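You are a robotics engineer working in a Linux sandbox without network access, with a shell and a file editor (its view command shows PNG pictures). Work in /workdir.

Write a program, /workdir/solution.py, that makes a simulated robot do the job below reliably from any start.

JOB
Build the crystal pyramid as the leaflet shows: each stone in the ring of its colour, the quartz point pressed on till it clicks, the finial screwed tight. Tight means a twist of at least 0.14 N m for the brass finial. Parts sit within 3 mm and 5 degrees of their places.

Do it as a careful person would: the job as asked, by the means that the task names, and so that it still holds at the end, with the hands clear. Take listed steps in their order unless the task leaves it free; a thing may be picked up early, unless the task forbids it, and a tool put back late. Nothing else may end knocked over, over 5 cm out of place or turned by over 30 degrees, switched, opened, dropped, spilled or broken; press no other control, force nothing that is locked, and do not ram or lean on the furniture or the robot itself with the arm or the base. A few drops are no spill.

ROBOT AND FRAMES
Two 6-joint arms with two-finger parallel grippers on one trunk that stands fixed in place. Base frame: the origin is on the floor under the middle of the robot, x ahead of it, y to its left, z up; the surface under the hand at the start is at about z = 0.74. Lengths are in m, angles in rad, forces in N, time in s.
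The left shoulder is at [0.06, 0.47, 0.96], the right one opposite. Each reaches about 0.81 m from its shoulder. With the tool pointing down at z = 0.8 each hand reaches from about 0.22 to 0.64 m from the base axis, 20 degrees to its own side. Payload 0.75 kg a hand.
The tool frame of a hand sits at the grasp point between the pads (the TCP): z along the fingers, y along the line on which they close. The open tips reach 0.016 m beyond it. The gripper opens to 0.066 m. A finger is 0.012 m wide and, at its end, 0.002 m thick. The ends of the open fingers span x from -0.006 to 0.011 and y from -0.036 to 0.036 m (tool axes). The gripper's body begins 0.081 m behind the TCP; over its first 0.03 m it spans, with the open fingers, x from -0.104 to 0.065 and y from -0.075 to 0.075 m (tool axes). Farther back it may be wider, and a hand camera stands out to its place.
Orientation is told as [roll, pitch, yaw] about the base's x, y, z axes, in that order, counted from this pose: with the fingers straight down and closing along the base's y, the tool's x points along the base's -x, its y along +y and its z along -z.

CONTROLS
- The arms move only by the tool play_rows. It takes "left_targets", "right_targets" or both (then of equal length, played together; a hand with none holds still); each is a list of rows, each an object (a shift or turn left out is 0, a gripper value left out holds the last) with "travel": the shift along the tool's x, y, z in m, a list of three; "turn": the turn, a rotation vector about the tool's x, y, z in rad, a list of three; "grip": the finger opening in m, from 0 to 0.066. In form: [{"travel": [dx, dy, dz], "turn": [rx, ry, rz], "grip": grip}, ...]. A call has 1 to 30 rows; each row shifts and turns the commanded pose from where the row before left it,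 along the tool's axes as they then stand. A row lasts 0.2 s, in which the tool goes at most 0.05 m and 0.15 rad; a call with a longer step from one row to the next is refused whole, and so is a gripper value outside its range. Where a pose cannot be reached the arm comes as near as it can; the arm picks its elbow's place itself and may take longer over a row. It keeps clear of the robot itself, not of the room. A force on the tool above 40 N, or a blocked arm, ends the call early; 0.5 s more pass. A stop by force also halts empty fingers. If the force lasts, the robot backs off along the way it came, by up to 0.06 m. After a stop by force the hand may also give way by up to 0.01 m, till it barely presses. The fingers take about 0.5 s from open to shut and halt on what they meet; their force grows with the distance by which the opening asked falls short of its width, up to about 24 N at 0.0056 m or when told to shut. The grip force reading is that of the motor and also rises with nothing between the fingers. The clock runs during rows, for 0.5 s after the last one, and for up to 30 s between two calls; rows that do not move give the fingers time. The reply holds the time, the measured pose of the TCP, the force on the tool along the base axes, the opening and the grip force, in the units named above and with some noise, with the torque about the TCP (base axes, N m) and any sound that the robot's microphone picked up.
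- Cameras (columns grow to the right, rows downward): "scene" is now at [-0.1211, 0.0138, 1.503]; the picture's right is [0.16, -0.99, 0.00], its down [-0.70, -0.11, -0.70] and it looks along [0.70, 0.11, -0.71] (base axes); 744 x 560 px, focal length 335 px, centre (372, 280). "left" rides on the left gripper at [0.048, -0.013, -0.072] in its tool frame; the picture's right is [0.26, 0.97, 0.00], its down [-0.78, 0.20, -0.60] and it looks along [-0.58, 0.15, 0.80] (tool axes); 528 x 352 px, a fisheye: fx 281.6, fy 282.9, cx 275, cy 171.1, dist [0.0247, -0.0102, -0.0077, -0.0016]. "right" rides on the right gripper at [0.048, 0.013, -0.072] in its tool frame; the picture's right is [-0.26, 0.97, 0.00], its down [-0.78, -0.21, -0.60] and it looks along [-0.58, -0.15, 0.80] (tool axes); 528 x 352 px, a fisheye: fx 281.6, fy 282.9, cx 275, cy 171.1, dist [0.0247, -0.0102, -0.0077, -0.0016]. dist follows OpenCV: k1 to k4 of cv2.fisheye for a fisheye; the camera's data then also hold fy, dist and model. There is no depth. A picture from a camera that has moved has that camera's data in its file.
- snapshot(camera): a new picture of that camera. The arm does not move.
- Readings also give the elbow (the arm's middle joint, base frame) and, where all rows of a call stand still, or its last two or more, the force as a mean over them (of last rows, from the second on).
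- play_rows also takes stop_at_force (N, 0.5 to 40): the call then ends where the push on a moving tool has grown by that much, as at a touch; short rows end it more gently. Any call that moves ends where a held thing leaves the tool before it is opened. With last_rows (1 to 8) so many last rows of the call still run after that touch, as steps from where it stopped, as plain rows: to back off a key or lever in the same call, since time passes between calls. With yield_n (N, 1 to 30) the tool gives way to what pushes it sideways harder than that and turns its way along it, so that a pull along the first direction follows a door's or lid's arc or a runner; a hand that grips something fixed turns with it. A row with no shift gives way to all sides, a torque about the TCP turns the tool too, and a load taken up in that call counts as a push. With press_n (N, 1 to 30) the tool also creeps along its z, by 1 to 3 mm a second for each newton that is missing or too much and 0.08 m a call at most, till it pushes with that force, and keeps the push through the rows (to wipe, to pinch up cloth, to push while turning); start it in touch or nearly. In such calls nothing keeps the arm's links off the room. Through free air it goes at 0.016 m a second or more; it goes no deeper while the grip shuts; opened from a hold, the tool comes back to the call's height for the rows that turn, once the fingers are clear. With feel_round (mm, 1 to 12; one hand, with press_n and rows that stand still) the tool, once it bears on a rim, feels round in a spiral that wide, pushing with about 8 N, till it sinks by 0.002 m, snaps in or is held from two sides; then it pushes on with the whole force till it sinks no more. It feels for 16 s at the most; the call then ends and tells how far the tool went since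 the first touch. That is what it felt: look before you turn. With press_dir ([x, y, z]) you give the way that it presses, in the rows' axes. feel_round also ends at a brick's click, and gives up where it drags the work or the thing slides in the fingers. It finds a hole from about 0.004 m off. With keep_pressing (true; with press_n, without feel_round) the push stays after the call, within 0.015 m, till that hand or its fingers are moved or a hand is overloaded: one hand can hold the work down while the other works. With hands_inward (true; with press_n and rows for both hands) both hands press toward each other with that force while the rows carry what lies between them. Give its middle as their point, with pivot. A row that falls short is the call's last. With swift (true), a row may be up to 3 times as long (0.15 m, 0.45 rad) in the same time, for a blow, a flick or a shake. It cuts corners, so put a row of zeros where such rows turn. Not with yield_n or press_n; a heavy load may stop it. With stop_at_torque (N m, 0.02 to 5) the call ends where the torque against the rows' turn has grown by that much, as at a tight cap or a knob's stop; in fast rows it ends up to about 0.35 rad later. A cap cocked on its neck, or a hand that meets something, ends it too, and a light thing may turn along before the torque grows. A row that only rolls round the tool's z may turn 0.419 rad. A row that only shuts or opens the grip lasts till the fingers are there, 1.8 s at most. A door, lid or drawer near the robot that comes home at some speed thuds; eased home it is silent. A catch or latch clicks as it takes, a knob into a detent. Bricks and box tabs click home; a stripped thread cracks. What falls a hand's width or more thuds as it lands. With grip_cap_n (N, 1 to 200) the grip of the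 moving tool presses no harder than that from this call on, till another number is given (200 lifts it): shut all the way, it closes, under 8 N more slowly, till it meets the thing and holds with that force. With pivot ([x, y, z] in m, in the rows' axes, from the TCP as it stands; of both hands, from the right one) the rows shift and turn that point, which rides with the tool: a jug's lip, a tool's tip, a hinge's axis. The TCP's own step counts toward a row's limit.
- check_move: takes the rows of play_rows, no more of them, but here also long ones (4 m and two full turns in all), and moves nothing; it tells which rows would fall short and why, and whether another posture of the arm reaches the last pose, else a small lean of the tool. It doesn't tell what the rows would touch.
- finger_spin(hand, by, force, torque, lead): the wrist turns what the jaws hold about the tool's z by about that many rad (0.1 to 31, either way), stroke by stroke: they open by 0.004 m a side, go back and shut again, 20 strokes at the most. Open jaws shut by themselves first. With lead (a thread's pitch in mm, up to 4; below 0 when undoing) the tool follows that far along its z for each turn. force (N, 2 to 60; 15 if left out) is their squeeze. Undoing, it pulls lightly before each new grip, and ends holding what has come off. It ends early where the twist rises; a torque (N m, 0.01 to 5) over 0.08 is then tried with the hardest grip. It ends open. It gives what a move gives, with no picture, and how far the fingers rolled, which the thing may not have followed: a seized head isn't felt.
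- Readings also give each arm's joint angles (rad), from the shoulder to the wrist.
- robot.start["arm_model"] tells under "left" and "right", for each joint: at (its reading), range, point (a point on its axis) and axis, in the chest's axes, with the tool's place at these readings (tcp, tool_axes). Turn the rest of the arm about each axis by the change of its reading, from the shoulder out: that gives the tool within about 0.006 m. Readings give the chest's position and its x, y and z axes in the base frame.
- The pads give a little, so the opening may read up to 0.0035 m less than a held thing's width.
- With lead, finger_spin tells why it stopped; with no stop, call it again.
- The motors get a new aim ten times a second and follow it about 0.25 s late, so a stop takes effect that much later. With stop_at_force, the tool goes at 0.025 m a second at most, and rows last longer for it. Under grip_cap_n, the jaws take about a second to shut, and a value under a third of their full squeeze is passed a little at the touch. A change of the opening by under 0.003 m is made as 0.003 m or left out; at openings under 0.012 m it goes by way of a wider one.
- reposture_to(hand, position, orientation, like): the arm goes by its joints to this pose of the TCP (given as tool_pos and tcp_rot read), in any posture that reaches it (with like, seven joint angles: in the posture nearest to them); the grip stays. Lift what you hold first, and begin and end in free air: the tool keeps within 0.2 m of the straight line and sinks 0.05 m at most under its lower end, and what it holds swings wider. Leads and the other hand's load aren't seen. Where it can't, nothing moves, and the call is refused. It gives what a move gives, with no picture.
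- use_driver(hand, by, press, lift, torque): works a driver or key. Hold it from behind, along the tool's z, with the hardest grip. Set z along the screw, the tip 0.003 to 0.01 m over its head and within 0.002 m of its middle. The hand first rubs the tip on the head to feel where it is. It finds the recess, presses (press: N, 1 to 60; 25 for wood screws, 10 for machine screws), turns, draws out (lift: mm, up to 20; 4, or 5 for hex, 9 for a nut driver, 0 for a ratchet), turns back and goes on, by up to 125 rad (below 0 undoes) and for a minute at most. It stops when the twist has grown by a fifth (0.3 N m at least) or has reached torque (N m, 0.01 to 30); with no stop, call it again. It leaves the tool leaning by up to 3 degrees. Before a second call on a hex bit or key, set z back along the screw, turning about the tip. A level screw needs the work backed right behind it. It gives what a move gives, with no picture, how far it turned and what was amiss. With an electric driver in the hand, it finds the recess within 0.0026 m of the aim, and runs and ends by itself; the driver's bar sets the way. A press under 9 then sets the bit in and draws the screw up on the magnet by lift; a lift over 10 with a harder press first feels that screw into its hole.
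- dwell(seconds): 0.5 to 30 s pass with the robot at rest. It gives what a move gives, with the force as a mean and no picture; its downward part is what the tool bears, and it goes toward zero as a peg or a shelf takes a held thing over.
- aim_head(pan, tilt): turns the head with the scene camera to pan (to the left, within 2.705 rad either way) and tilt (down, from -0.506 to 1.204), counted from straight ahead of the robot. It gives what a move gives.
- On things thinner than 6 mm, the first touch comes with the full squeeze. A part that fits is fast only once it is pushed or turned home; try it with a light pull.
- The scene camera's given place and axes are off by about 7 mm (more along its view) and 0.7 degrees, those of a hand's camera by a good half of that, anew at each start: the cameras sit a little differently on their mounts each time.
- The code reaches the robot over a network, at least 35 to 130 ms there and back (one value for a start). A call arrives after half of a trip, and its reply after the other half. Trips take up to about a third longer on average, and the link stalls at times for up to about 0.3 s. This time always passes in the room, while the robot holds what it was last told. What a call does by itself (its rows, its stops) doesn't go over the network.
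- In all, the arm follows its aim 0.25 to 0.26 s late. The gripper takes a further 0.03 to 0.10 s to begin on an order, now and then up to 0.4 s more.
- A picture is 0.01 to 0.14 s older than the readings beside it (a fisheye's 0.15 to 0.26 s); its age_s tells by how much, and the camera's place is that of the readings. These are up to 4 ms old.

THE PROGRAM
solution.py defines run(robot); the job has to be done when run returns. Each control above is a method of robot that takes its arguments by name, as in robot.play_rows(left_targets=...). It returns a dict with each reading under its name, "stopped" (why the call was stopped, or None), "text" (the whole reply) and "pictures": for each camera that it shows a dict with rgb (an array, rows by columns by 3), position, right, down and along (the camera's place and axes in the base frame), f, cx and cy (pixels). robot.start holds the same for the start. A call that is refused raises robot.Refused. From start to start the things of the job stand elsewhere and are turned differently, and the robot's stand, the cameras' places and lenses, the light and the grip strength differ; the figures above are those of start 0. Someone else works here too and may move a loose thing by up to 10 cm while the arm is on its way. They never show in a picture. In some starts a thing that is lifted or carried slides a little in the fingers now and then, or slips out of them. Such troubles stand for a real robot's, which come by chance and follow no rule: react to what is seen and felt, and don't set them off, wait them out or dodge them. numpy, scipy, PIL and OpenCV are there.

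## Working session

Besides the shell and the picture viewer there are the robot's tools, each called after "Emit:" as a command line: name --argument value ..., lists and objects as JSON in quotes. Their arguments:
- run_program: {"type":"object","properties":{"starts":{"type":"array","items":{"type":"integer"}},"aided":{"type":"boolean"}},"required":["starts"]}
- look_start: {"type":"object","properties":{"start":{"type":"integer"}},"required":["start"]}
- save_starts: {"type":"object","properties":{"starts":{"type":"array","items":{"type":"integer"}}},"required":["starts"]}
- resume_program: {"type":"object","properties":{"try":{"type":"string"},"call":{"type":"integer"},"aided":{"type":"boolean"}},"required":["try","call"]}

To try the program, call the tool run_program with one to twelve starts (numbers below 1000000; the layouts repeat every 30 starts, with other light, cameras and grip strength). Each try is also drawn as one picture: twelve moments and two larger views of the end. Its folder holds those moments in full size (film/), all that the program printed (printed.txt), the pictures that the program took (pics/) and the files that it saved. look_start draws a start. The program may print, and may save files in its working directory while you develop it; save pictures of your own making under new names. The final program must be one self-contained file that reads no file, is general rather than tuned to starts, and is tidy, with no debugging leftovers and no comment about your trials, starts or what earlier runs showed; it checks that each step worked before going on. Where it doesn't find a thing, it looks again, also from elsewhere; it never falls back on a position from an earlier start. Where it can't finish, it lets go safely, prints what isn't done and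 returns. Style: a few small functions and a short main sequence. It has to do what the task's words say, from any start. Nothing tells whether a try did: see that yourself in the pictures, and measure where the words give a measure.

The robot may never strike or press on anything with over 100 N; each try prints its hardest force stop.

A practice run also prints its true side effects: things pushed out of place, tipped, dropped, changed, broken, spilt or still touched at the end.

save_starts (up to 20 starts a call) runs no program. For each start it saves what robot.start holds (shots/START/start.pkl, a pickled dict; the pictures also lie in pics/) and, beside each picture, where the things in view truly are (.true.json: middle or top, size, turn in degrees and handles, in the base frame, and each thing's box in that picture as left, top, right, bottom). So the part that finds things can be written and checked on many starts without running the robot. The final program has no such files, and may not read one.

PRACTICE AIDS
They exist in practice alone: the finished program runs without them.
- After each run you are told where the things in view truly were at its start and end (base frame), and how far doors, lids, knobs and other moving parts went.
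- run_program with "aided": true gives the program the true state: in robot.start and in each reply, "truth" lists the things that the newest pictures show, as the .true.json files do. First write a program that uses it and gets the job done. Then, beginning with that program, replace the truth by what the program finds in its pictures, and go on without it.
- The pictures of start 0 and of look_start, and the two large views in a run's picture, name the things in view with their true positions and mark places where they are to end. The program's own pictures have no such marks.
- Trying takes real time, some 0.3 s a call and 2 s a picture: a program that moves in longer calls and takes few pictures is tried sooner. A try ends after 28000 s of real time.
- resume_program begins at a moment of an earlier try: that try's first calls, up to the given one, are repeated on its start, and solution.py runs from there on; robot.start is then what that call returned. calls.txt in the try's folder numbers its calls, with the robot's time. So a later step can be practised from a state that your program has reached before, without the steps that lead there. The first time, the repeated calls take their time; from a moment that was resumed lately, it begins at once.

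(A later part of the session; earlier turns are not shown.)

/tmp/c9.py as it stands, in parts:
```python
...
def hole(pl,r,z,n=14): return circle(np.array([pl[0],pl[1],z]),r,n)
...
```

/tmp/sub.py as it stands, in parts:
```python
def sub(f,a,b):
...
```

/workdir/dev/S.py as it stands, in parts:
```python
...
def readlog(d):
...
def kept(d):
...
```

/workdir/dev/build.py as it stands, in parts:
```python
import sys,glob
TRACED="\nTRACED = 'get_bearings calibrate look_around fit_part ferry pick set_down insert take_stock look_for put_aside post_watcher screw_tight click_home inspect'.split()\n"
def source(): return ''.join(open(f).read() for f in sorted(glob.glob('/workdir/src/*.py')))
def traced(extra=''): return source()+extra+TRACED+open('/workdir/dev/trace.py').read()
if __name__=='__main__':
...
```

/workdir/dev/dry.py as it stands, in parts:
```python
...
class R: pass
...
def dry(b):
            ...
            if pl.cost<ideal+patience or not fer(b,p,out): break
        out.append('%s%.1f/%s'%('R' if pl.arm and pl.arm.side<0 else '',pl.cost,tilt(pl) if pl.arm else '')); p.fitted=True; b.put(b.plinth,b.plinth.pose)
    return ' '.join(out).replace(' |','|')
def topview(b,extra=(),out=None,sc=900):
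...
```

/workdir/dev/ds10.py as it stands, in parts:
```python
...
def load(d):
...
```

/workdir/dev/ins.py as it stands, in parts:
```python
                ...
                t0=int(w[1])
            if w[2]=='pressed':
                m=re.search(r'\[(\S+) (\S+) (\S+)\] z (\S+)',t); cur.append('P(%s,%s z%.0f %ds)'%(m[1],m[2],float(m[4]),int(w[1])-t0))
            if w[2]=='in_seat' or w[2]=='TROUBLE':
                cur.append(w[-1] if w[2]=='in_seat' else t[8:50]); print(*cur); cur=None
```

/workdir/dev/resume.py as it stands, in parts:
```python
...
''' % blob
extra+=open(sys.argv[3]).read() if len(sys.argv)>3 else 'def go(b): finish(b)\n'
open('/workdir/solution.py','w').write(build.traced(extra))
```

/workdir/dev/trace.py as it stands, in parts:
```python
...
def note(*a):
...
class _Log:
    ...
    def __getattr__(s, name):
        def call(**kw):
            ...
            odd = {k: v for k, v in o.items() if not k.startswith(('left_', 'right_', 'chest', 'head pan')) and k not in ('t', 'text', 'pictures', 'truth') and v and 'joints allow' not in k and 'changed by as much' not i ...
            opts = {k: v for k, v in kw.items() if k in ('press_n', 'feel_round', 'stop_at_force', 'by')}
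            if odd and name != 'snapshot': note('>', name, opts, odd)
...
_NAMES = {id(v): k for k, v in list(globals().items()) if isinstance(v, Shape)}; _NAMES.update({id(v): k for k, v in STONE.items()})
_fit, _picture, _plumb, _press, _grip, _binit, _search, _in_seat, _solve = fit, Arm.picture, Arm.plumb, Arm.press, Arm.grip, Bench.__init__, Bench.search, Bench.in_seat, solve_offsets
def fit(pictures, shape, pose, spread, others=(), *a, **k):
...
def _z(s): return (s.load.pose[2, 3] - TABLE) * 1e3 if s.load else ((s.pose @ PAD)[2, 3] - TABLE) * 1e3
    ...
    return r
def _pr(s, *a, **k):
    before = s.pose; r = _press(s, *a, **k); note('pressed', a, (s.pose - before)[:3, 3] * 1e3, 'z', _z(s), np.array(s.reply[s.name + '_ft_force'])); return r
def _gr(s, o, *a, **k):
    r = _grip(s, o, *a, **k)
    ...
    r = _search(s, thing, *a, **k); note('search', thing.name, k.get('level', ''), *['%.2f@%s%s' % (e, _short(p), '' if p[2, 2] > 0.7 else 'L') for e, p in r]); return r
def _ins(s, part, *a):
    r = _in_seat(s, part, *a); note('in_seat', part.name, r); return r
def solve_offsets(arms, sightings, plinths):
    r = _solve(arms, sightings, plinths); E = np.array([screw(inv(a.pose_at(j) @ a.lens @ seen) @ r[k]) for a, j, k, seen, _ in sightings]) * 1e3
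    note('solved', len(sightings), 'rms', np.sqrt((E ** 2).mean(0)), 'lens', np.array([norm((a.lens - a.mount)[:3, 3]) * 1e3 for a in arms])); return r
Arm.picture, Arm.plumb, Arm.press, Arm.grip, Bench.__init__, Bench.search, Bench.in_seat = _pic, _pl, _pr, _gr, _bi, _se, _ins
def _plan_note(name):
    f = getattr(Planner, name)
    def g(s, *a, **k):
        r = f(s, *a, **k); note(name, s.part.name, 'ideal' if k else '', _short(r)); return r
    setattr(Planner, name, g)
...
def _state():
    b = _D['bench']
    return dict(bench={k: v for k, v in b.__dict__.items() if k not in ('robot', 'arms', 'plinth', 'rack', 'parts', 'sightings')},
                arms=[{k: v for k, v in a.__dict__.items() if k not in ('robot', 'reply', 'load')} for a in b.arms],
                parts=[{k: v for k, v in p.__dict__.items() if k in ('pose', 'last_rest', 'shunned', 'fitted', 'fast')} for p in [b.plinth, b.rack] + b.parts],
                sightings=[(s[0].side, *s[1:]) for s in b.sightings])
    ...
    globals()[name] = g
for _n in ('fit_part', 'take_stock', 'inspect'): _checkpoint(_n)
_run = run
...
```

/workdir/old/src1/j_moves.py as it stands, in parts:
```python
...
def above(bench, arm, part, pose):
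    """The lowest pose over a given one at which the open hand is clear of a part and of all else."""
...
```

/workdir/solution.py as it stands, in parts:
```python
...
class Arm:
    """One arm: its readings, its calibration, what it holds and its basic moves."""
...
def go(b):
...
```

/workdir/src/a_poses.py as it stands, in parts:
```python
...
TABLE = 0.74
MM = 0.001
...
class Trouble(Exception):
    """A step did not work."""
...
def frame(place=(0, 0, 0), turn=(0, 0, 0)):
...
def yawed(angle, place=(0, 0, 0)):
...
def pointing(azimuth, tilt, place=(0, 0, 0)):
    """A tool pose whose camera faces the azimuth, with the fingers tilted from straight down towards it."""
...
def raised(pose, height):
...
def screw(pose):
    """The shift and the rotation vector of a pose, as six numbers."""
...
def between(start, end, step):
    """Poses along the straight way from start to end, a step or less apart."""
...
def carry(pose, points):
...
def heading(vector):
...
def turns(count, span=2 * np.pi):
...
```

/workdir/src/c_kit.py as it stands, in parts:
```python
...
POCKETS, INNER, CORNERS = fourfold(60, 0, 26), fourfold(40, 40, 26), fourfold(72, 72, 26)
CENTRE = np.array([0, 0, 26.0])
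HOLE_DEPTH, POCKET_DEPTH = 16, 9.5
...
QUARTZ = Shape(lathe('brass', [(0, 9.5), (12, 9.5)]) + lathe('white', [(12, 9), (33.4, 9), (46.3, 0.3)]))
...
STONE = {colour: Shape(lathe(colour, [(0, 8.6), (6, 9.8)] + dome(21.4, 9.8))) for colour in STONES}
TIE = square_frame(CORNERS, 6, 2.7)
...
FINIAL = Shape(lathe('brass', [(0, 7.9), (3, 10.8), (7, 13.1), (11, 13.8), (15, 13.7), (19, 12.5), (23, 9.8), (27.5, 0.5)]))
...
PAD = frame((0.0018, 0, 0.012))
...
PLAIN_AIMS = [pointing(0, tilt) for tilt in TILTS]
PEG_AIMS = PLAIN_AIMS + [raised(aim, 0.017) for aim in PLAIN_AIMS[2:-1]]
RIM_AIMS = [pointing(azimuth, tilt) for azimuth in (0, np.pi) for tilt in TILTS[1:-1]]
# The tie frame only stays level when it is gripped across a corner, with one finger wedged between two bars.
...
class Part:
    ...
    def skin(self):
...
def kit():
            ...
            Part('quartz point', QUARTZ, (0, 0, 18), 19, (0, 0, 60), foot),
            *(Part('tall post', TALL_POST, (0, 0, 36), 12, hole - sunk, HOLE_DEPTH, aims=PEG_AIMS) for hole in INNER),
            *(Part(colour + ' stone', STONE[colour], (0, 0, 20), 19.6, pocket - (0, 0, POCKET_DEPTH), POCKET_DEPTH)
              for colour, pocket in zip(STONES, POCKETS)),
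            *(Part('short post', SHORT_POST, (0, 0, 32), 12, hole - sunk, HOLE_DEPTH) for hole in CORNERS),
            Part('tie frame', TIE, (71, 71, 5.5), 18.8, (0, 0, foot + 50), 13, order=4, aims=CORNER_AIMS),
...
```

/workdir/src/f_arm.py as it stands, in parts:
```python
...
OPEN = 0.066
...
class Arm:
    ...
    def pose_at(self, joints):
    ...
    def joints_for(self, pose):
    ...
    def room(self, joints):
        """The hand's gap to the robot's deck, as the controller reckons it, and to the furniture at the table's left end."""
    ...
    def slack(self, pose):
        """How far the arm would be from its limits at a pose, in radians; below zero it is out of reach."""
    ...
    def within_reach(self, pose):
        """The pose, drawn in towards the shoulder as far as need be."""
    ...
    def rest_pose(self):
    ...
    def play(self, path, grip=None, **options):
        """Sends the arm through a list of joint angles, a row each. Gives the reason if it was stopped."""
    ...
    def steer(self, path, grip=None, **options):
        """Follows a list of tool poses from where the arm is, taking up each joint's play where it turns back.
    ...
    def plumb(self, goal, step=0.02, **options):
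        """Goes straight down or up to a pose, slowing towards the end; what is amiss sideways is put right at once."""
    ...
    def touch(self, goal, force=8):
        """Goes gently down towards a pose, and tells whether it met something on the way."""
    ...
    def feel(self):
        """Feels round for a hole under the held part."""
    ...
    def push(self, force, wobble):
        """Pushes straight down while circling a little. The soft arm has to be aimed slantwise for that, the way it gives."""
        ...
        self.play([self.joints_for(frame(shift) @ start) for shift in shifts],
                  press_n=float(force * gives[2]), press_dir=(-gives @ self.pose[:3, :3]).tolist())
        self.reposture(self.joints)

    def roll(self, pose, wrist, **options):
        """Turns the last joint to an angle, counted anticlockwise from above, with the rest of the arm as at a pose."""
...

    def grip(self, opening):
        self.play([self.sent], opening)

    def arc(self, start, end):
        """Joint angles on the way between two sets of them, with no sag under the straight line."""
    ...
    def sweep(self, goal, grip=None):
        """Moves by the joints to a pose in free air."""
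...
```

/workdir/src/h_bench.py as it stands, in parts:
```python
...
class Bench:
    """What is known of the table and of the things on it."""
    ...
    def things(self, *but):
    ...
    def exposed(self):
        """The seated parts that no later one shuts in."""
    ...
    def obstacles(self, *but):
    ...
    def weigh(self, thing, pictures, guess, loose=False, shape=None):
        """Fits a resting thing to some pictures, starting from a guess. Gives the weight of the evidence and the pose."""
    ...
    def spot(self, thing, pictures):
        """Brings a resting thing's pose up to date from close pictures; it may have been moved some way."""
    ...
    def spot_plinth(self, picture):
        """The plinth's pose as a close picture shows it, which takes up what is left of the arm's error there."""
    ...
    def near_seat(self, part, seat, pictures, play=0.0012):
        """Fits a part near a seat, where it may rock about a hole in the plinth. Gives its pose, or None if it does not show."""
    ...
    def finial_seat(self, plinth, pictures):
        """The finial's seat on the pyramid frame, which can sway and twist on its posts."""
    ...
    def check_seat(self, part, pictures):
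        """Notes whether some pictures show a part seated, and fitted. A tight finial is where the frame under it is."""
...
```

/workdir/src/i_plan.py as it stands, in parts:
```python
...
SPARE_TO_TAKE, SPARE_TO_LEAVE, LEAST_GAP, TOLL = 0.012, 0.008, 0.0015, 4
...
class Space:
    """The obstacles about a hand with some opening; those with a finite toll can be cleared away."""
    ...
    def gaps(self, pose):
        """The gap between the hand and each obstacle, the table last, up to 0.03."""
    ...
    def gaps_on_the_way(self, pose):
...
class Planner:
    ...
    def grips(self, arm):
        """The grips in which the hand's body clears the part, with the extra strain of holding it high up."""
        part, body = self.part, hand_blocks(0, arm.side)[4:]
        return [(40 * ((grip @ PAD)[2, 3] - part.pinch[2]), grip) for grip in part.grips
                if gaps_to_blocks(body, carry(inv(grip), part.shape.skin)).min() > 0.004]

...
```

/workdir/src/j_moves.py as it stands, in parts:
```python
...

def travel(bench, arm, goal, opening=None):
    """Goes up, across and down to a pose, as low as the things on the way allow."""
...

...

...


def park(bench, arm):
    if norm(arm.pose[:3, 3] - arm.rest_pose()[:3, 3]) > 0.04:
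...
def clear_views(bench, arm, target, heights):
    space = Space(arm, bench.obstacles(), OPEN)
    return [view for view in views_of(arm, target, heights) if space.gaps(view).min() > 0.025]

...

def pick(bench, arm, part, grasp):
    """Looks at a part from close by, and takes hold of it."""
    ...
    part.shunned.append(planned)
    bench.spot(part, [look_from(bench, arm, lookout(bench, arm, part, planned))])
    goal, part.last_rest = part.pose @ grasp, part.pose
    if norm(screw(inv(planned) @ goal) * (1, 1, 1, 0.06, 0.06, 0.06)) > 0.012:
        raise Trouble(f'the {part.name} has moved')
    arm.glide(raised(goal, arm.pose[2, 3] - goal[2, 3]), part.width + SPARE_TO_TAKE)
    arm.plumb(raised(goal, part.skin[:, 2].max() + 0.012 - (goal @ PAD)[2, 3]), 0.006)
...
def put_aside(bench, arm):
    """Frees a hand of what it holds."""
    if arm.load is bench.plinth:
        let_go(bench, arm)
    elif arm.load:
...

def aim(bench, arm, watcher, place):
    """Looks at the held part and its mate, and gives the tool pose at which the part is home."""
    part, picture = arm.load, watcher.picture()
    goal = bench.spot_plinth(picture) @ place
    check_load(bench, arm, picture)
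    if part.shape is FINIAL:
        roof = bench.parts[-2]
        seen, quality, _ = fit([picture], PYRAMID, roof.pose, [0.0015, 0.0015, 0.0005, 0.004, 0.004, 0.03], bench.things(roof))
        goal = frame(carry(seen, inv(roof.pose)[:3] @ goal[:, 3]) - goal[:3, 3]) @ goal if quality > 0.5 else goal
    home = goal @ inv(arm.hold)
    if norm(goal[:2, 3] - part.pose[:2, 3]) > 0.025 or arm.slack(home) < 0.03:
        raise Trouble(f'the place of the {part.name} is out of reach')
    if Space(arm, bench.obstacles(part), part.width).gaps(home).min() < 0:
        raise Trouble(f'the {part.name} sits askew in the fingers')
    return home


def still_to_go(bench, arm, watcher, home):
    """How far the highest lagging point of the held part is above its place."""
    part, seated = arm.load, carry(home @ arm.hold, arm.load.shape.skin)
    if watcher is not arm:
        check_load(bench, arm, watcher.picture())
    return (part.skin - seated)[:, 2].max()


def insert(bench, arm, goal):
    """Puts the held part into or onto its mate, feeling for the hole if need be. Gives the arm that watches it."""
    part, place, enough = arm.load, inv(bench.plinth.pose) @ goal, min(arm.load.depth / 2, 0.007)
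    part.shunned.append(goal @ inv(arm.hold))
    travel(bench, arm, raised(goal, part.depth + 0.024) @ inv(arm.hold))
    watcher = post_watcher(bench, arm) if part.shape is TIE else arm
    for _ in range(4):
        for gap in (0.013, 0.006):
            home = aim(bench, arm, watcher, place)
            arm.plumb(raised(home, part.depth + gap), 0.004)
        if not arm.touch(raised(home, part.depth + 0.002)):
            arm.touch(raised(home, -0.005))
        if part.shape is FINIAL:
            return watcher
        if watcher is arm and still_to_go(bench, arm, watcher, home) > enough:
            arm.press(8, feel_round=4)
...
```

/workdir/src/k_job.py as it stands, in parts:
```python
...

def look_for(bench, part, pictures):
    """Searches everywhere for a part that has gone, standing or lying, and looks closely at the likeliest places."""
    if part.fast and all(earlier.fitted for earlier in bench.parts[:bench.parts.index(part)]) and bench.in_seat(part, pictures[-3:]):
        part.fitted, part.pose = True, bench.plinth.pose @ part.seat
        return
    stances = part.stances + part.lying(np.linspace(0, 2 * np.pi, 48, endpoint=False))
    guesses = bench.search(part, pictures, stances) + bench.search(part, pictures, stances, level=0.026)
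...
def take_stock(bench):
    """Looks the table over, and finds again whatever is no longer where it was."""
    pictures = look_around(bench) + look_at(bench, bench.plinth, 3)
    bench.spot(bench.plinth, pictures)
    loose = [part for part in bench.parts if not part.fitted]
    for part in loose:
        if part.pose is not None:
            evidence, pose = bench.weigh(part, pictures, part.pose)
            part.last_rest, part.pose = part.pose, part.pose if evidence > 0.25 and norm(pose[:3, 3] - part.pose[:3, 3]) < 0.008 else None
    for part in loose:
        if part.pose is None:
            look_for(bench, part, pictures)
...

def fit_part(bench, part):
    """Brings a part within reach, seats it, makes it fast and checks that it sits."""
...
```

```bash
cd /workdir && cat dev/sub.py && python3 - <<'E'
import sys; sys.path.insert(0,'dev')
from sub import sub
import re
f='src/f_arm.py'; s=open(f).read()
a=s.index('    def roll(self'); b=s.index('    def grip(self')
s=s[:a]+'''    def roll(self, wrist, **options):
        """Turns the last joint alone to an angle, counted anticlockwise from above. Gives the reason if it was stopped."""
        turn = wrist * self.side - self.sent[5]
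        return self.play(np.linspace(self.sent, self.sent + (0, 0, 0, 0, 0, turn), int(abs(turn) / 0.143) + 2)[1:], **options)

'''+s[b:]
s=s.replace("press_n=float(force * gives[2])","press_n=float(min(force * gives[2], 30))")
open(f,'w').write(s)

f='src/j_moves.py'; s=open(f).read()
a=s.index('def travel('); b=s.index('def park(')
s=s[:a]+'''def way_across(bench, arm, goal, opening):
    """The lowest poses that lead from over the hand to over a goal: straight, or else by a way farther from the table's end."""
    space, floor = Space(arm, bench.obstacles(arm.load), opening), TABLE + 0.06 * (norm(goal[:2, 3] - arm.pose[:2, 3]) > 0.06)
    tree, lowest = KDTree(space.points), carry(arm.hold, arm.load.shape.skin[::3]) if arm.load else PAD[None, :3, 3]

    def free(joints, least_room):
        pose = arm.pose_at(joints)
        points = carry(pose, lowest)
        return min(space.gaps(pose).min(), tree.query(points)[0].min(), points[:, 2].min() - floor) > 0.022 and arm.room(joints) > least_room

    for inward, level in itertools.product((0, 0.12), np.arange(0.78, 1.14, 0.015)):
        up, over = (raised(pose, max(level - pose[2, 3], 0)) for pose in (arm.pose, goal))
        aside = [frame((0, -inward * arm.side, 0)) @ pose for pose in (up, over) if inward]
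        stops = [arm.joints_for(arm.within_reach(pose)) for pose in (up, *aside, over)]
        least_room = min(arm.room(stops[0]), arm.room(stops[-1]), 0.006) - 0.002
        if all(free(joints, least_room) for start, end in zip(stops, stops[1:]) for joints in arm.arc(start, end)):
            return [up, *aside, over]
    raise Trouble('there is no free way')


def travel(bench, arm, goal, opening=None):
    """Goes up, across and down to a pose."""
    up, *across = way_across(bench, arm, goal, max(opening or 0, arm.opening))
    if up[2, 3] > arm.pose[2, 3]:
        arm.plumb(up)
    for pose in across:
        arm.sweep(arm.within_reach(pose), opening)
    if across[-1][2, 3] > goal[2, 3]:
        arm.plumb(raised(goal, max(arm.pose[2, 3] - goal[2, 3] - 0.004, 0)), 0.004)
        arm.plumb(goal)


'''+s[b:]
s=s.replace("if space.gaps(view).min() > 0.025]","if min(space.gaps(view).min(), arm.room(arm.joints_for(view))) > 0.025]")
s=s.replace('''    bench.spot(part, [look_from(bench, arm, lookout(bench, arm, part, planned))])
    goal, part.last_rest = part.pose @ grasp, part.pose
    if norm(screw(inv(planned) @ goal) * (1, 1, 1, 0.06, 0.06, 0.06)) > 0.012:
        raise Trouble(f'the {part.name} has moved')
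''','''    picture = look_from(bench, arm, lookout(bench, arm, part, planned))
    if part.seated:
        bench.check_seat(part, picture)
    else:
        bench.spot(part, [picture])
        part.last_rest = part.pose
    if part.pose is None or norm(screw(inv(planned) @ part.pose @ grasp) * (1, 1, 1, 0.06, 0.06, 0.06)) > 0.012:
        raise Trouble(f'the {part.name} has moved')
    goal = part.pose @ grasp
''')
s=s.replace("    if arm.load is bench.plinth:\n","    if arm.load and (arm.load is bench.plinth or arm.load.seated):\n")
a=s.index('def aim(')
s=s[:a]+'''def aim(bench, arm, watcher, place):
    """Looks at the held part and its mate, and gives the tool pose at which the part is home."""
    part, picture = arm.load, watcher.picture()
    plinth = bench.spot_plinth(picture)
    check_load(bench, arm, picture)
    goal = plinth @ place
    if part.shape is FINIAL:
        goal[:3, 3] = bench.finial_seat(plinth, [picture])[:3, 3]
    home = goal @ inv(arm.hold)
    if norm(goal[:2, 3] - part.pose[:2, 3]) > 0.025 or arm.slack(home) < 0.03:
        raise Trouble(f'the place of the {part.name} is out of reach')
    if Space(arm, bench.obstacles(part), part.width).gaps(home).min() < 0:
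        raise Trouble(f'the {part.name} sits askew in the fingers')
    return home


def lower(arm, home):
    """Lowers the held part till it rests. Once it has entered its mate, a rub is not taken for the bottom."""
    depth = arm.load.depth
    if not arm.touch(raised(home, depth + 0.002)):
        arm.touch(raised(home, -0.005))
    height = arm.pose[2, 3] - home[2, 3]
    if 0.003 < height < depth - 0.003 and arm.load.shape is not FINIAL:
        arm.touch(raised(arm.pose, -height - 0.005), 12)


def has_entered(bench, arm, watcher, home):
    """Tells whether all of the held part is well into its mate."""
    part, seated = arm.load, carry(home @ arm.hold, arm.load.shape.skin)
    if watcher is not arm:
        check_load(bench, arm, watcher.picture())
    return (part.skin - seated)[:, 2].max() < (0.0085 if part.shape is FINIAL else min(part.depth / 2, 0.007))


def check_landing(bench, arm):
    """Sees how a round part sits in the fingers while it stands on the rim of its mate, which tells its distance too."""
    part, picture = arm.load, arm.picture()
    drop = (bench.spot_plinth(picture) @ part.seat)[2, 3] + part.depth - part.pose[2, 3]
    if abs(drop) < 0.003:
        spread = [0.0015, 0.0015, 0.0002, 0.02, 0.02, 0.01]
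        pose, quality, _ = fit([picture], part.shape, raised(part.pose, drop), spread, bench.things(part), (12, 8, 6, 4, 3, 2, 2))
        if quality > 0.4:
            arm.hold = arm.first_hold = inv(arm.pose) @ pose


def insert(bench, arm, goal):
    """Puts the held part into or onto its mate; after some misses it feels for the hole. Gives the arm that watches it."""
    part, place = arm.load, inv(bench.plinth.pose) @ goal
    part.shunned.append(goal @ inv(arm.hold))
    if part.shape is FINIAL:
        place = place @ yawed(STROKE - arm.side * arm.joints_for(goal @ inv(arm.hold))[5])
    travel(bench, arm, raised(bench.plinth.pose @ place, part.depth + 0.024) @ inv(arm.hold))
    watcher = post_watcher(bench, arm) if part.shape is TIE else arm
    for misses in range(6):
        for gap in (0.013, 0.006):
            home = aim(bench, arm, watcher, place)
            arm.plumb(raised(home, part.depth + gap), 0.004)
        lower(arm, home)
        if misses >= 2 and part.shape not in (TIE, *STONE.values()) and not has_entered(bench, arm, watcher, home):
            arm.feel()
        if has_entered(bench, arm, watcher, home):
            part.seated = True
            return watcher
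        if part.order > 4:
            check_landing(bench, arm)
        arm.plumb(raised(arm.pose, home[2, 3] + part.depth + 0.022 - arm.pose[2, 3]), 0.005)
    raise Trouble(f'the {part.name} does not go home')


def click_home(arm):
    """Presses the quartz point down, and tells whether it clicked."""
    for force, wobble in ((26, 0), (30, 0.004), (32, 0.007)):
        if 'snap' not in arm.heard:
            arm.push(force, wobble)
    arm.grip(arm.load.width + SPARE_TO_LEAVE)
    return 'snap' in arm.heard


def screw_tight(bench, arm):
    """Screws the finial on stroke by stroke, and tells whether it came down on the frame and twice withstood a firm twist."""
    part, gap, withstood = arm.load, 0.005, 0
    for _ in range(20):
        resisted = 'torque' in (arm.roll(-STROKE, stop_at_torque=FIRM_TWIST) or '')
        arm.grip(part.width + SPARE_TO_TAKE)
        picture = arm.picture()
        seat = bench.finial_seat(bench.spot_plinth(picture), [picture])
        pose = bench.near_seat(part, raised(seat, gap), [picture], 0.0001)
        if pose is None:
            return False
        gap = pose[2, 3] - seat[2, 3]
        withstood = withstood + 1 if resisted and gap < 0.002 else 0
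        if withstood == 2:
            return True
        arm.plumb(raised(arm.pose, 0.008), 0.004)
        arm.roll(STROKE)
        arm.plumb(pointing(heading(-arm.pose[:, 0]), 0, pose[:3, 3] + (0, 0, part.pinch[2] + PAD[2, 3])), 0.003)
        arm.grip(0)
    return False


'''
s=s.replace('''def pick(bench''','''STROKE, FIRM_TWIST = 2.1, 0.17


def pick(bench''')
open(f,'w').write(s)
E
```

```text
def sub(f,a,b):
    f='/workdir/src/'+f if '/' not in f else f
    s=open(f).read(); assert s.count(a)==1,(f,a,s.count(a)); open(f,'w').write(s.replace(a,b))
```

```bash
cd /workdir && python3 - <<'E'
import sys; sys.path.insert(0,'dev')
from sub import sub
sub('j_moves.py','''        bench.check_seat(part, picture)
''','''        bench.spot_plinth(picture)
        bench.check_seat(part, [picture])
''')
f='src/k_job.py'; s=open(f).read()
a=s.index('    if part.fast and all(earlier.fitted'); b=s.index("    stances = part.stances + part.lying")
s=s[:a]+'''    if part.shunned:
        inspect(bench, [part])
    if part.pose is not None:
        return
'''+s[b:]
s=s.replace('''def look_for(bench''','''def inspect(bench, parts):
    """Looks at the plinth from several sides, and checks how some parts sit on it. Gives the pictures."""
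    pictures = look_at(bench, bench.plinth, 3)
    if not pictures:
        raise Trouble('there is no clear view of the plinth')
    bench.spot(bench.plinth, pictures)
    for part in parts:
        bench.check_seat(part, pictures)
    return pictures


def look_for(bench''')
s=s.replace('''    pictures = look_around(bench) + look_at(bench, bench.plinth, 3)
    bench.spot(bench.plinth, pictures)
    loose = [part for part in bench.parts if not part.fitted]
    for part in loose:
        if part.pose is not None:
            evidence, pose = bench.weigh(part, pictures, part.pose)
            part.last_rest, part.pose = part.pose, part.pose if evidence > 0.25 and norm(pose[:3, 3] - part.pose[:3, 3]) < 0.008 else None
    for part in loose:
''','''    pictures = look_around(bench)
    bench.spot(bench.plinth, pictures)
    pictures += inspect(bench, bench.exposed())
    for part in bench.loose():
        evidence, pose = bench.weigh(part, pictures, part.pose)
        part.last_rest, part.pose = part.pose, part.pose if evidence > 0.25 and norm(pose[:3, 3] - part.pose[:3, 3]) < 0.008 else None
    for part in bench.parts:
''')
a=s.index('def fit_part(');
s=s[:a]+'''def bring(bench, part):
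    """Gets a part within reach, and seats it. Gives the arm that holds it and the arm that watches it."""
    draw_plinth_near(bench)
    ideal = Planner(bench, part).seating(ideal=True)
    for patience in (4.5, 6, 8, 50):
        plan = Planner(bench, part).seating()
        if plan.cost < ideal.cost + patience:
            lift(bench, plan, part)
            return plan.arm, insert(bench, plan.arm, plan.goal)
        ferry(bench, part)
    raise Trouble(f'the {part.name} cannot be brought to its place')


def straighten(bench, part):
    """Takes hold of a seated part again, and sets it straight. Gives the arm that holds it and the arm that watches it."""
    _, arm, grasp, _ = Planner(bench, part).seating()
    if arm is None:
        raise Trouble(f'the {part.name} cannot be gripped again')
    pick(bench, arm, part, grasp)
    home = bench.plinth.pose @ part.seat @ inv(arm.hold)
    arm.steer(between(arm.pose, raised(home, arm.pose[2, 3] - home[2, 3]), 0.0015))
    return arm, arm


def fit_part(bench, part):
    """Seats a part, makes it fast, and checks how it sits. What is left of a lean after two more tries is put up with."""
    for tries in range(3):
        if part.pose is None:
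            raise Trouble(f'the {part.name} is not to be seen')
        arm, watcher = straighten(bench, part) if part.seated else bring(bench, part)
        part.fast = part.fast or (click_home(arm) if part.shape is QUARTZ else screw_tight(bench, arm))
        let_go(bench, arm)
        picture = watcher.picture()
        bench.spot_plinth(picture)
        bench.check_seat(part, [picture])
        if part.fitted or (tries == 2 and part.seated and part.fast):
            part.fitted = True
            return
    raise Trouble(f'the {part.name} does not sit right')


def fit_parts(bench, count):
    """Sees to it that the first so many parts are fitted, in the leaflet's order."""
    for part in bench.parts[:count]:
        if not part.fitted:
            fit_part(bench, part)


def persist(bench, step, *details):
    """Does a step; after a trouble it frees the hands, takes stock and tries again."""
    for attempt in range(6):
        try:
            if attempt and bench.rack.pose is not None:
                for arm in bench.arms:
                    put_aside(bench, arm)
                take_stock(bench)
            return step(bench, *details)
        except (Trouble, bench.robot.Refused) as trouble:
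            print(f'Trouble: {trouble}.')
    raise Trouble('too many tries have failed')


def build(bench):
    """Fits one part after the other; before the frames go on and at the end, the work is looked over and mended."""
    for count, part in enumerate(bench.parts, 1):
        persist(bench, fit_parts, count)
        if count == len(bench.parts) or bench.parts[count].shape is TIE:
            persist(bench, inspect, bench.exposed())
            persist(bench, fit_parts, count)


def run(robot):
    bench = Bench(robot)
    with contextlib.suppress(Trouble):
        persist(bench, get_bearings)
        build(bench)
    for step, arm in itertools.product((put_aside, park), bench.arms):
        with contextlib.suppress(Trouble, robot.Refused):
            step(bench, arm)
    amiss = [part.name for part in bench.parts if not part.fitted]
    print(f'Not done: {", ".join(amiss)}.' if amiss else 'The pyramid is built.')
'''
s=s.replace("    for count, part in enumerate(bench.parts, 1):\n","    for count in range(1, len(bench.parts) + 1):\n")
open(f,'w').write(s)
E
grep -n "park(bench" src/*.py
```

```text
src/j_moves.py:35:def park(bench, arm):
src/j_moves.py:41:    park(bench, bench.other(arm))
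src/j_moves.py:57:        park(bench, arm)
src/j_moves.py:177:        park(bench, bench.other(arm))
```

```bash
cd /workdir && python3 - <<'E'
import sys; sys.path.insert(0,'dev')
from sub import sub
T='/workdir/dev/trace.py'
sub(T,"_fit, _picture, _plumb, _press, _grip, _binit, _search, _in_seat, _solve = fit, Arm.picture, Arm.plumb, Arm.press, Arm.grip, Bench.__init__, Bench.search, Bench.in_seat, solve_offsets",
 "_fit, _picture, _plumb, _grip, _binit, _search, _check_seat, _solve = fit, Arm.picture, Arm.plumb, Arm.grip, Bench.__init__, Bench.search, Bench.check_seat, solve_offsets")
s=open(T).read()
a=s.index('def _pr('); b=s.index('def _gr(')
s=s[:a]+'''def _pressing(name):
    f = getattr(Arm, name)
    def g(s, *a, **k):
        before = s.pose; r = f(s, *a, **k)
        note('pressed' if name != 'roll' else 'rolled', name, a, r or '', (s.pose - before)[:3, 3] * 1e3, 'z', _z(s), np.array(s.reply[s.name + '_ft_force']), 'j6 %.2f T %.2f gf %.0f' % (s.joints[5], s.reply[s.name + '_torque'][2], s.reply[s.name + '_gripper_force']), s.heard); return r
    setattr(Arm, name, g)
for _n in ('feel', 'push', 'roll'): _pressing(_n)
'''+s[b:]
a=s.index('def _ins('); b=s.index('def solve_offsets')
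s=s[:a]+'''def _ins(s, part, *a):
    _check_seat(s, part, *a)
    note('check_seat', part.name, 'FITTED' if part.fitted else 'SEATED' if part.seated else 'NONE' if part.pose is None else 'LOOSE', '' if part.pose is None else screw(inv(s.plinth.pose @ part.seat) @ part.pose) * 1e3)
_near = Bench.near_seat
def _ns(s, part, seat, pictures, *a):
    r = _near(s, part, seat, pictures, *a)
    if a and r is not None: note('gap', (r[2, 3] - (s.plinth.pose @ part.seat)[2, 3]) * 1e3)
    return r
Bench.near_seat = _ns
'''+s[b:]
s=s.replace("Arm.picture, Arm.plumb, Arm.press, Arm.grip, Bench.__init__, Bench.search, Bench.in_seat = _pic, _pl, _pr, _gr, _bi, _se, _ins","Arm.picture, Arm.plumb, Arm.grip, Bench.__init__, Bench.search, Bench.check_seat = _pic, _pl, _gr, _bi, _se, _ins")
s=s.replace("('robot', 'arms', 'plinth', 'rack', 'parts', 'sightings')","('robot', 'arms', 'plinth', 'rack', 'parts', 'sightings', 'roof')")
s=s.replace("('pose', 'last_rest', 'shunned', 'fitted', 'fast')","('pose', 'last_rest', 'shunned', 'fitted', 'fast', 'seated')")
s=s.replace("for _n in ('fit_part', 'take_stock', 'inspect')","for _n in ('fit_part', 'take_stock')")
s=s.replace("'stop_at_force', 'by')","'stop_at_force', 'stop_at_torque')")
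open(T,'w').write(s)
sub('/workdir/dev/build.py','screw_tight click_home inspect','screw_tight click_home inspect straighten check_landing')
sub('/workdir/dev/dry.py','p.fitted=True;','p.fitted=p.seated=True;')
sub('/workdir/dev/resume.py',"def go(b): finish(b)","def go(b): build(b)")
s=open('/workdir/dev/ins.py').read().replace("w[2]=='in_seat'","w[2]=='check_seat'").replace("cur.append(w[-1] if","cur.append(t[t.index(next(k for k in ('FITTED','SEATED','NONE','LOOSE') if k in t)):] if").replace("if w[2]=='pressed':","if w[2]=='check_landing': cur.append('L')\n            if w[2]=='pressed':")
open('/workdir/dev/ins.py','w').write(s)
E
python3 dev/build.py && python3 -c "
import ast,builtins
src=open('solution.py').read(); t=ast.parse(src)
g={}; exec(compile(src,'s','exec'),g)
import symtable
def walk(tb):
    for s in tb.get_symbols():
        if s.is_global() and s.is_referenced() and s.get_name() not in g and not hasattr(builtins,s.get_name()): print('UNDEF',tb.get_name(),s.get_name())
    for c in tb.get_children(): walk(c)
walk(symtable.symtable(src,'s','exec')); print('ok')
"; dev/n.sh 015_start92 380 2000 "TROUBLE|search|resting|seating|take_stock|look_for|ferry" | cut -c1-170 | head -30
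```

```text
UNDEF top k
UNDEF top place
UNDEF top radius
UNDEF top x
UNDEF top y
UNDEF top colour
UNDEF top out
UNDEF top slot
UNDEF top top
UNDEF top solid
UNDEF top a
UNDEF top b
UNDEF top tilt
UNDEF top azimuth
UNDEF top lean
UNDEF top side
UNDEF top z
UNDEF top v
ok
 384 825 seating tall post ideal plan(1.4 left 0)
 384 825 seating tall post plan(1.9 left -10)
 419 891 TROUBLE the tall post does not seem to sit in its place
 419 891 take_stock 
 445 955 look_for tall post 
 445 955 search tall post 0.46@[392 -619 743]L 0.36@[404 -487 745]L 0.25@[571 -468 751]L 0.15@[755 -103 740]
 445 955 search tall post 0.03 0.47@[483 152 771]L 0.36@[357 86 771]L 0.35@[508 166 774]L 0.30@[517 171 772]L
 454 1000 seating tall post ideal plan(1.5 left 0)
 454 1000 seating tall post plan(inf None None)
 454 1000 ferry tall post 
 454 1000 resting tall post plan(inf None None)
 454 1000 TROUBLE the tall post cannot be reached
 454 1000 take_stock 
 481 1072 seating tall post ideal plan(1.5 left 0)
 481 1072 seating tall post plan(inf None None)
 481 1072 ferry tall post 
 481 1072 resting tall post plan(inf None None)
 481 1072 TROUBLE the tall post cannot be reached
 481 1072 take_stock 
 507 1154 seating tall post ideal plan(1.5 left 0)
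 507 1154 seating tall post plan(inf None None)
 507 1154 ferry tall post 
 507 1154 resting tall post plan(inf None None)
 507 1154 TROUBLE the tall post cannot be reached
 507 1154 take_stock 
 533 1233 seating tall post ideal plan(1.5 left 0)
 533 1233 seating tall post plan(inf None None)
 533 1233 ferry tall post 
 533 1233 resting tall post plan(inf None None)
 533 1233 TROUBLE the tall post cannot be reached
```

```bash
cd /workdir && cat > /tmp/t.py <<'E'
import sys; sys.path.insert(0,'/workdir/dev')
from S import *
import dry
def restore(d,call):
    K=[k for k in kept(d) if k[0]=='state']; k=[k for k in K if k[1]<=call][-1]; st=k[4]; print(k[1:4])
    r=dry.R(); r.start=readlog(d)[0][3]; b=Bench(r); b.__dict__.update(st['bench'])
    for a,x in zip(b.arms,st['arms']): a.__dict__.update(x)
    for p,x in zip([b.plinth,b.rack]+b.parts,st['parts']):
        p.__dict__.update(x)
        if 'seated' not in x: p.seated=p.fitted
    return b
if __name__=='__main__':
    b=restore('/workdir/runs/015_start92',454)
    p=[p for p in b.parts if not p.fitted][0]; print(p.name, inv(b.plinth.pose)@p.pose*1e3, b.plinth.pose[:3,3])
    P=Planner(b,p); arm=b.arms[0]; sp=P.space(arm,SPARE_TO_TAKE)
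    names=['clutter']+[t.name for t in b.things(p)]+['table']
    for extra,grip in P.grips(arm):
        best=[]
        for t in turns(24):
            pose=p.pose@t@grip
            if abs(pose[2,1])>0.35 or pose[2,2]>-0.5: continue
            g=sp.gaps_on_the_way(pose); best.append((round(g.min()*1e3,1),names[g.argmin()],round(arm.slack(pose),2)))
        print(round(np.degrees(np.arcsin(-grip[2,0]))),round(extra,1),best)
    dry.topview(b,out='/tmp/v.png')
E
cp /tmp/t.py dev/restore.py; python3 /tmp/t.py; ls runs/015_start92/pics | sed -n '150,175p' | head -30; grep -n "#" runs/015_start92/notes.txt | awk '$1==445 || $2==445 || $2==454' | head -5
```

```text
(454, 'take_stock', '')
tall post [[  53.15  438.61  897.1   -29.14]
 [  20.84 -898.67  438.14  -53.6 ]
 [ 998.37   -4.59  -56.9    32.83]
 [   0.      0.      0.   1000.  ]] [0.42 0.16 0.74]
-90 0.0 [(np.float64(-10.1), 'quartz point', np.float64(0.44)), (np.float64(-0.7), 'disc', np.float64(0.25)), (np.float64(-14.1), 'tall post', np.float64(0.47))]
-45 0.0 [(np.float64(-12.5), 'tall post', np.float64(0.01)), (np.float64(-2.9), 'tall post', np.float64(-0.25)), (np.float64(-13.4), 'tall post', np.float64(0.15))]
-30 0.0 []
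-20 0.0 []
-10 0.0 []
0 0.0 []
10 0.0 []
20 0.0 []
30 0.0 []
40 0.0 [(np.float64(-8.3), 'coil', np.float64(0.07)), (np.float64(-5.7), 'tall post', np.float64(-0.09)), (np.float64(-2.2), 'tall post', np.float64(-0.27))]
52 0.0 [(np.float64(-15.0), 'tall post', np.float64(0.23)), (np.float64(-14.3), 'tall post', np.float64(0.1)), (np.float64(-3.0), 'tall post', np.float64(-0.22))]
90 0.0 [(np.float64(-12.2), 'tall post', np.float64(0.47)), (np.float64(-9.8), 'quartz point', np.float64(0.44)), (np.float64(-0.6), 'plinth', np.float64(0.24))]
-30 0.7 []
-20 0.7 []
-10 0.7 []
0 0.7 []
10 0.7 []
20 0.7 []
30 0.7 []
40 0.7 [(np.float64(-6.0), 'tall post', np.float64(0.01)), (np.float64(-4.5), 'disc', np.float64(-0.27)), (np.float64(-1.7), 'disc', np.float64(-0.27))]
52 0.7 [(np.float64(-7.2), 'tall post', np.float64(0.19)), (np.float64(-3.8), 'tall post', np.float64(0.04)), (np.float64(-1.0), 'plinth', np.float64(-0.22))]
395_left.png
397_left.json
397_left.png
399_left.json
399_left.png
401_left.json
401_left.png
404_right.json
404_right.png
406_right.json
406_right.png
408_right.json
408_right.png
410_right.json
410_right.png
413_scene.json
413_scene.png
415_left.json
415_left.png
417_left.json
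417_left.png
419_left.json
419_left.png
423_left.json
423_left.png
428_left.json
279: 445   955    fit #99 TALL_POST q0.24 c0.53 [ 0.1 -0.1  0.  -6.2  2.3 -0. ]
283: 454  1000    fit #101 TALL_POST q0.55 c0.97 [ -3.8  -5.6   0.5 -92.6  78.   -5.3]
284: 454  1000    fit #101 TALL_POST q0.58 c0.95 [  2.   -1.8  10.5 -74.2 -47.8   5.6]
```

View /workdir/runs/015_start92/film.png

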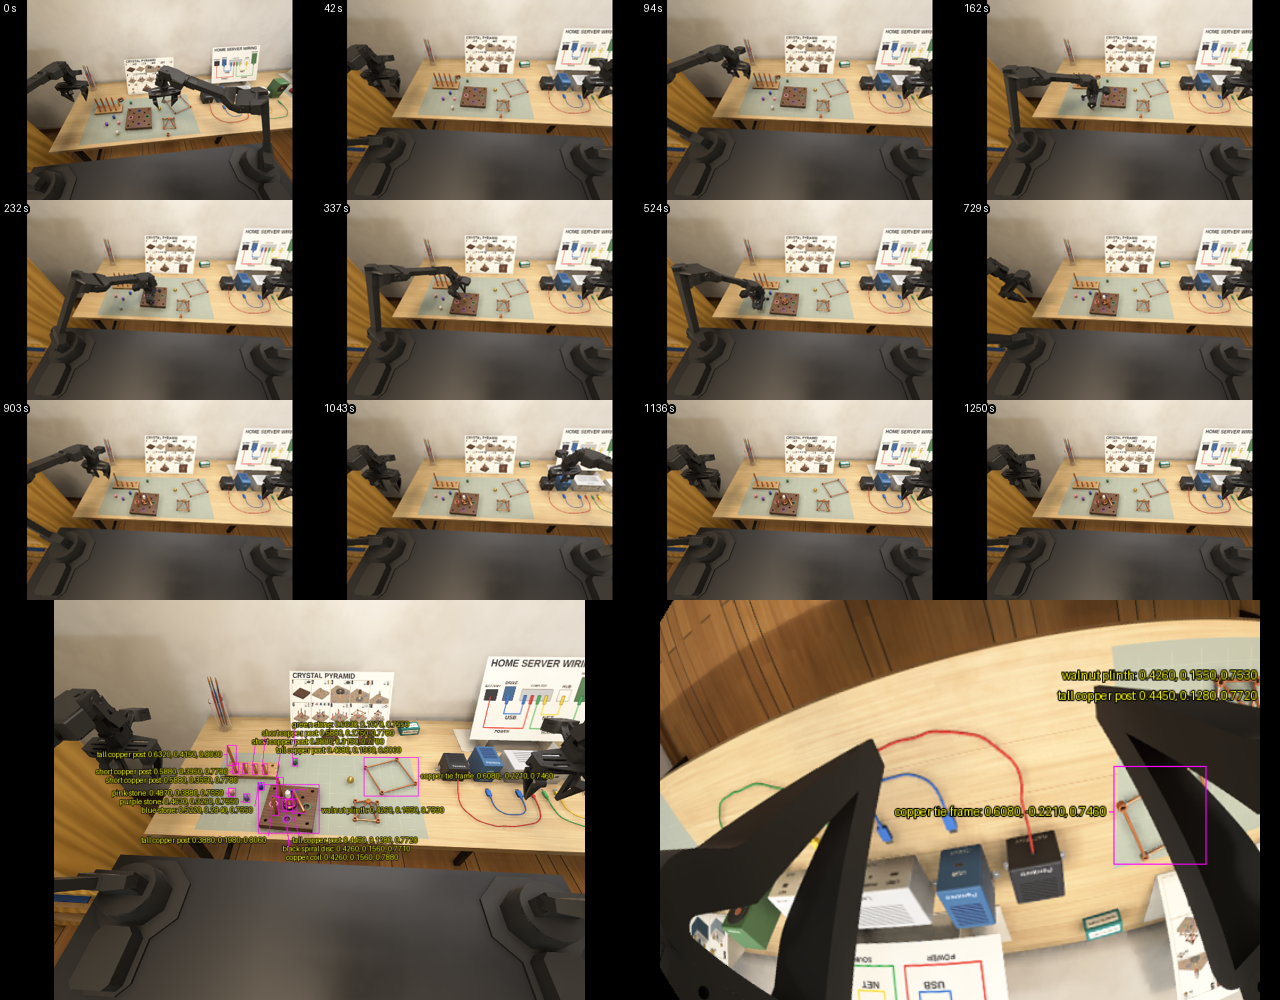

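```bash
cd /workdir && python3 - <<'E'
import sys; sys.path.insert(0,'dev')
from sub import sub
sub('c_kit.py',"PEG_AIMS = PLAIN_AIMS + [raised(aim, 0.017) for aim in PLAIN_AIMS[2:-1]]\n",
"""SHORT_AIMS = PLAIN_AIMS + [raised(PLAIN_AIMS[k], rise) for k in (0, -1) for rise in (-0.02, 0.012)]
PEG_AIMS = SHORT_AIMS + [raised(aim, 0.017) for aim in PLAIN_AIMS[2:-1]]
LONG_AIMS = PEG_AIMS + [raised(PLAIN_AIMS[k], rise) for k in (0, -1) for rise in (0.035, 0.056)]
""")
sub('c_kit.py',"hole - sunk, HOLE_DEPTH, aims=PEG_AIMS) for hole in INNER","hole - sunk, HOLE_DEPTH, aims=LONG_AIMS) for hole in INNER")
sub('c_kit.py',"hole - sunk, HOLE_DEPTH) for hole in CORNERS","hole - sunk, HOLE_DEPTH, aims=SHORT_AIMS) for hole in CORNERS")
sub('i_plan.py',"40 * ((grip @ PAD)[2, 3] - part.pinch[2])","40 * abs((grip @ PAD)[2, 3] - part.pinch[2])")
sub('i_plan.py',"with the extra strain of holding it high up","with the extra strain of holding it off its pinch point")
E
cat > /tmp/t2.py <<'E'
import sys; sys.path.insert(0,'/workdir/dev')
from restore import *
b=restore('/workdir/runs/015_start92',454)
p=[p for p in b.parts if not p.fitted][0]
out=[]
for k in range(3):
    pl=Planner(b,p).seating(); print('seat',pl.cost)
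    if pl.arm: break
    dry.fer(b,p,out); print(out,p.pose[:3,2:].T)
# travel check
arm=b.arms[0]
for v in clear_views(b,arm,np.array([0.6,0.38,TABLE]),(1.0,))[:2]+clear_views(b,arm,np.array([0.3,0.36,TABLE]),(1.0,))[:2]:
    print([np.round(x[:3,3],2) for x in way_across(b,arm,v,OPEN)])
E
python3 /tmp/t2.py; cat > dev/views.py <<'E'
import sys; sys.path.insert(0,'/workdir/dev')
from restore import *
LAY=pickle.load(open('/workdir/dev/lay.pkl','rb'))
for s in LAY:
    b=dry.mk(LAY[s]); o=[]
    for arm in b.arms:
        o.append([len(clear_views(b,arm,np.array([x,y*arm.side,TABLE]),(1.0,))) for x,y in ((0.3, 0.36), (0.6, 0.38), (0.58, 0.1), (0.3, 0.1))]+[len(clear_views(b,arm,carry(b.plinth.pose, CENTRE * MM), (0.915, 0.98)))])
    print(s%30,o,round(b.arms[0].left_bound,2),round(b.arms[0].room(b.arms[0].joints_for(b.arms[0].rest_pose())),3))
E
python3 dev/views.py
```

```text
(454, 'take_stock', '')
seat inf
['F-INF[0.39 0.11]'] [[ 0.91  0.4  -0.06]
 [ 0.39  0.11  0.77]]
seat inf
['F-INF[0.39 0.11]', 'F-INF[0.39 0.11]'] [[ 0.91  0.4  -0.06]
 [ 0.39  0.11  0.77]]
seat inf
['F-INF[0.39 0.11]', 'F-INF[0.39 0.11]', 'F-INF[0.39 0.11]'] [[ 0.91  0.4  -0.06]
 [ 0.39  0.11  0.77]]
[array([0.32, 0.14, 0.89]), array([0.44, 0.38, 1.  ])]
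[array([0.32, 0.14, 0.89]), array([0.52, 0.37, 1.  ])]
[array([0.32, 0.14, 0.9 ]), array([0.27, 0.52, 1.  ])]
[array([0.32, 0.14, 0.9 ]), array([0.26, 0.52, 1.  ])]
0 [[7, 34, 26, 16, 74], [8, 40, 29, 19, 63]] 0.7 0.15
1 [[6, 32, 26, 16, 58], [8, 40, 29, 19, 74]] 0.65 0.106
2 [[7, 35, 26, 16, 82], [8, 40, 29, 19, 40]] 0.75 0.188
3 [[6, 32, 26, 16, 60], [8, 40, 29, 19, 64]] 0.65 0.1
4 [[6, 33, 26, 16, 60], [8, 40, 29, 19, 66]] 0.65 0.108
5 [[7, 34, 26, 16, 76], [8, 40, 29, 19, 61]] 0.7 0.154
6 [[7, 34, 26, 16, 63], [8, 40, 29, 19, 72]] 0.7 0.15
7 [[7, 34, 26, 16, 75], [8, 40, 29, 19, 57]] 0.7 0.152
8 [[7, 35, 26, 16, 73], [8, 40, 29, 19, 37]] 0.75 0.187
9 [[7, 34, 26, 16, 71], [8, 40, 29, 19, 23]] 0.69 0.148
10 [[4, 32, 26, 16, 58], [8, 40, 29, 20, 74]] 0.64 0.092
11 [[6, 32, 26, 16, 61], [8, 40, 29, 19, 60]] 0.65 0.106
12 [[7, 35, 26, 16, 81], [8, 40, 29, 19, 48]] 0.75 0.186
13 [[7, 34, 26, 16, 65], [8, 40, 29, 19, 59]] 0.7 0.156
14 [[7, 36, 27, 18, 89], [8, 40, 29, 19, 28]] 0.8 0.188
15 [[7, 34, 26, 16, 63], [8, 40, 29, 20, 55]] 0.7 0.152
16 [[6, 32, 26, 16, 50], [8, 40, 29, 19, 65]] 0.65 0.1
17 [[6, 32, 26, 16, 60], [8, 40, 29, 19, 66]] 0.65 0.102
18 [[6, 32, 26, 16, 59], [8, 40, 29, 19, 79]] 0.65 0.102
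19 [[7, 34, 26, 16, 71], [8, 40, 29, 19, 59]] 0.7 0.15
20 [[7, 33, 26, 16, 61], [8, 39, 29, 19, 55]] 0.7 0.15
21 [[7, 34, 26, 16, 57], [8, 40, 29, 19, 79]] 0.7 0.15
22 [[7, 34, 26, 16, 71], [8, 40, 29, 19, 68]] 0.7 0.154
23 [[7, 34, 26, 16, 69], [8, 40, 29, 19, 58]] 0.69 0.146
24 [[7, 36, 27, 16, 87], [8, 40, 29, 19, 36]] 0.8 0.188
25 [[7, 34, 26, 16, 77], [8, 40, 29, 19, 65]] 0.69 0.148
26 [[7, 35, 26, 16, 83], [8, 40, 29, 19, 44]] 0.74 0.187
27 [[6, 32, 26, 16, 69], [8, 40, 29, 19, 67]] 0.65 0.1
28 [[6, 32, 26, 16, 42], [8, 40, 29, 19, 83]] 0.65 0.104
29 [[7, 36, 27, 18, 73], [8, 40, 29, 19, 29]] 0.8 0.188
```

```bash
cd /workdir && python3 dev/restore.py | sed 's/np.float64//g' | grep -E "^-?90|^52" | cut -c1-200
```

```text
-90 0.0 [((-10.1), 'quartz point', (0.44)), ((-0.7), 'disc', (0.25)), ((-14.1), 'tall post', (0.47))]
52 0.0 [((-15.0), 'tall post', (0.23)), ((-14.3), 'tall post', (0.1)), ((-3.0), 'tall post', (-0.22))]
90 0.0 [((-12.2), 'tall post', (0.47)), ((-9.8), 'quartz point', (0.44)), ((-0.6), 'plinth', (0.24))]
-90 0.8 [((-5.9), 'quartz point', (0.47)), ((-1.5), 'plinth', (0.28)), ((-11.8), 'tall post', (0.44))]
-90 0.5 [((-10.1), 'quartz point', (0.43)), ((-1.1), 'plinth', (0.23)), ((-10.1), 'quartz point', (0.48))]
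90 0.8 [((-14.1), 'tall post', (0.45)), ((-4.6), 'quartz point', (0.47)), ((-1.5), 'plinth', (0.28))]
90 0.5 [((-10.1), 'quartz point', (0.49)), ((-10.1), 'quartz point', (0.42)), ((-0.8), 'plinth', (0.22))]
52 0.7 [((-7.2), 'tall post', (0.19)), ((-3.8), 'tall post', (0.04)), ((-1.0), 'plinth', (-0.22))]
-90 1.4 [((-7.3), 'quartz point', (0.39)), ((-1.3), 'plinth', (0.18)), ((-8.3), 'quartz point', (0.52))]
-90 2.2 [((-1.5), 'tall post', (0.36)), ((-0.6), 'plinth', (0.13)), ((-12.6), 'tall post', (0.49))]
90 1.4 [((-10.1), 'quartz point', (0.52)), ((-9.1), 'quartz point', (0.39)), ((-1.6), 'plinth', (0.17))]
90 2.2 [((-12.7), 'tall post', (0.49)), ((-1.5), 'tall post', (0.35)), ((-0.6), 'plinth', (0.12))]
```

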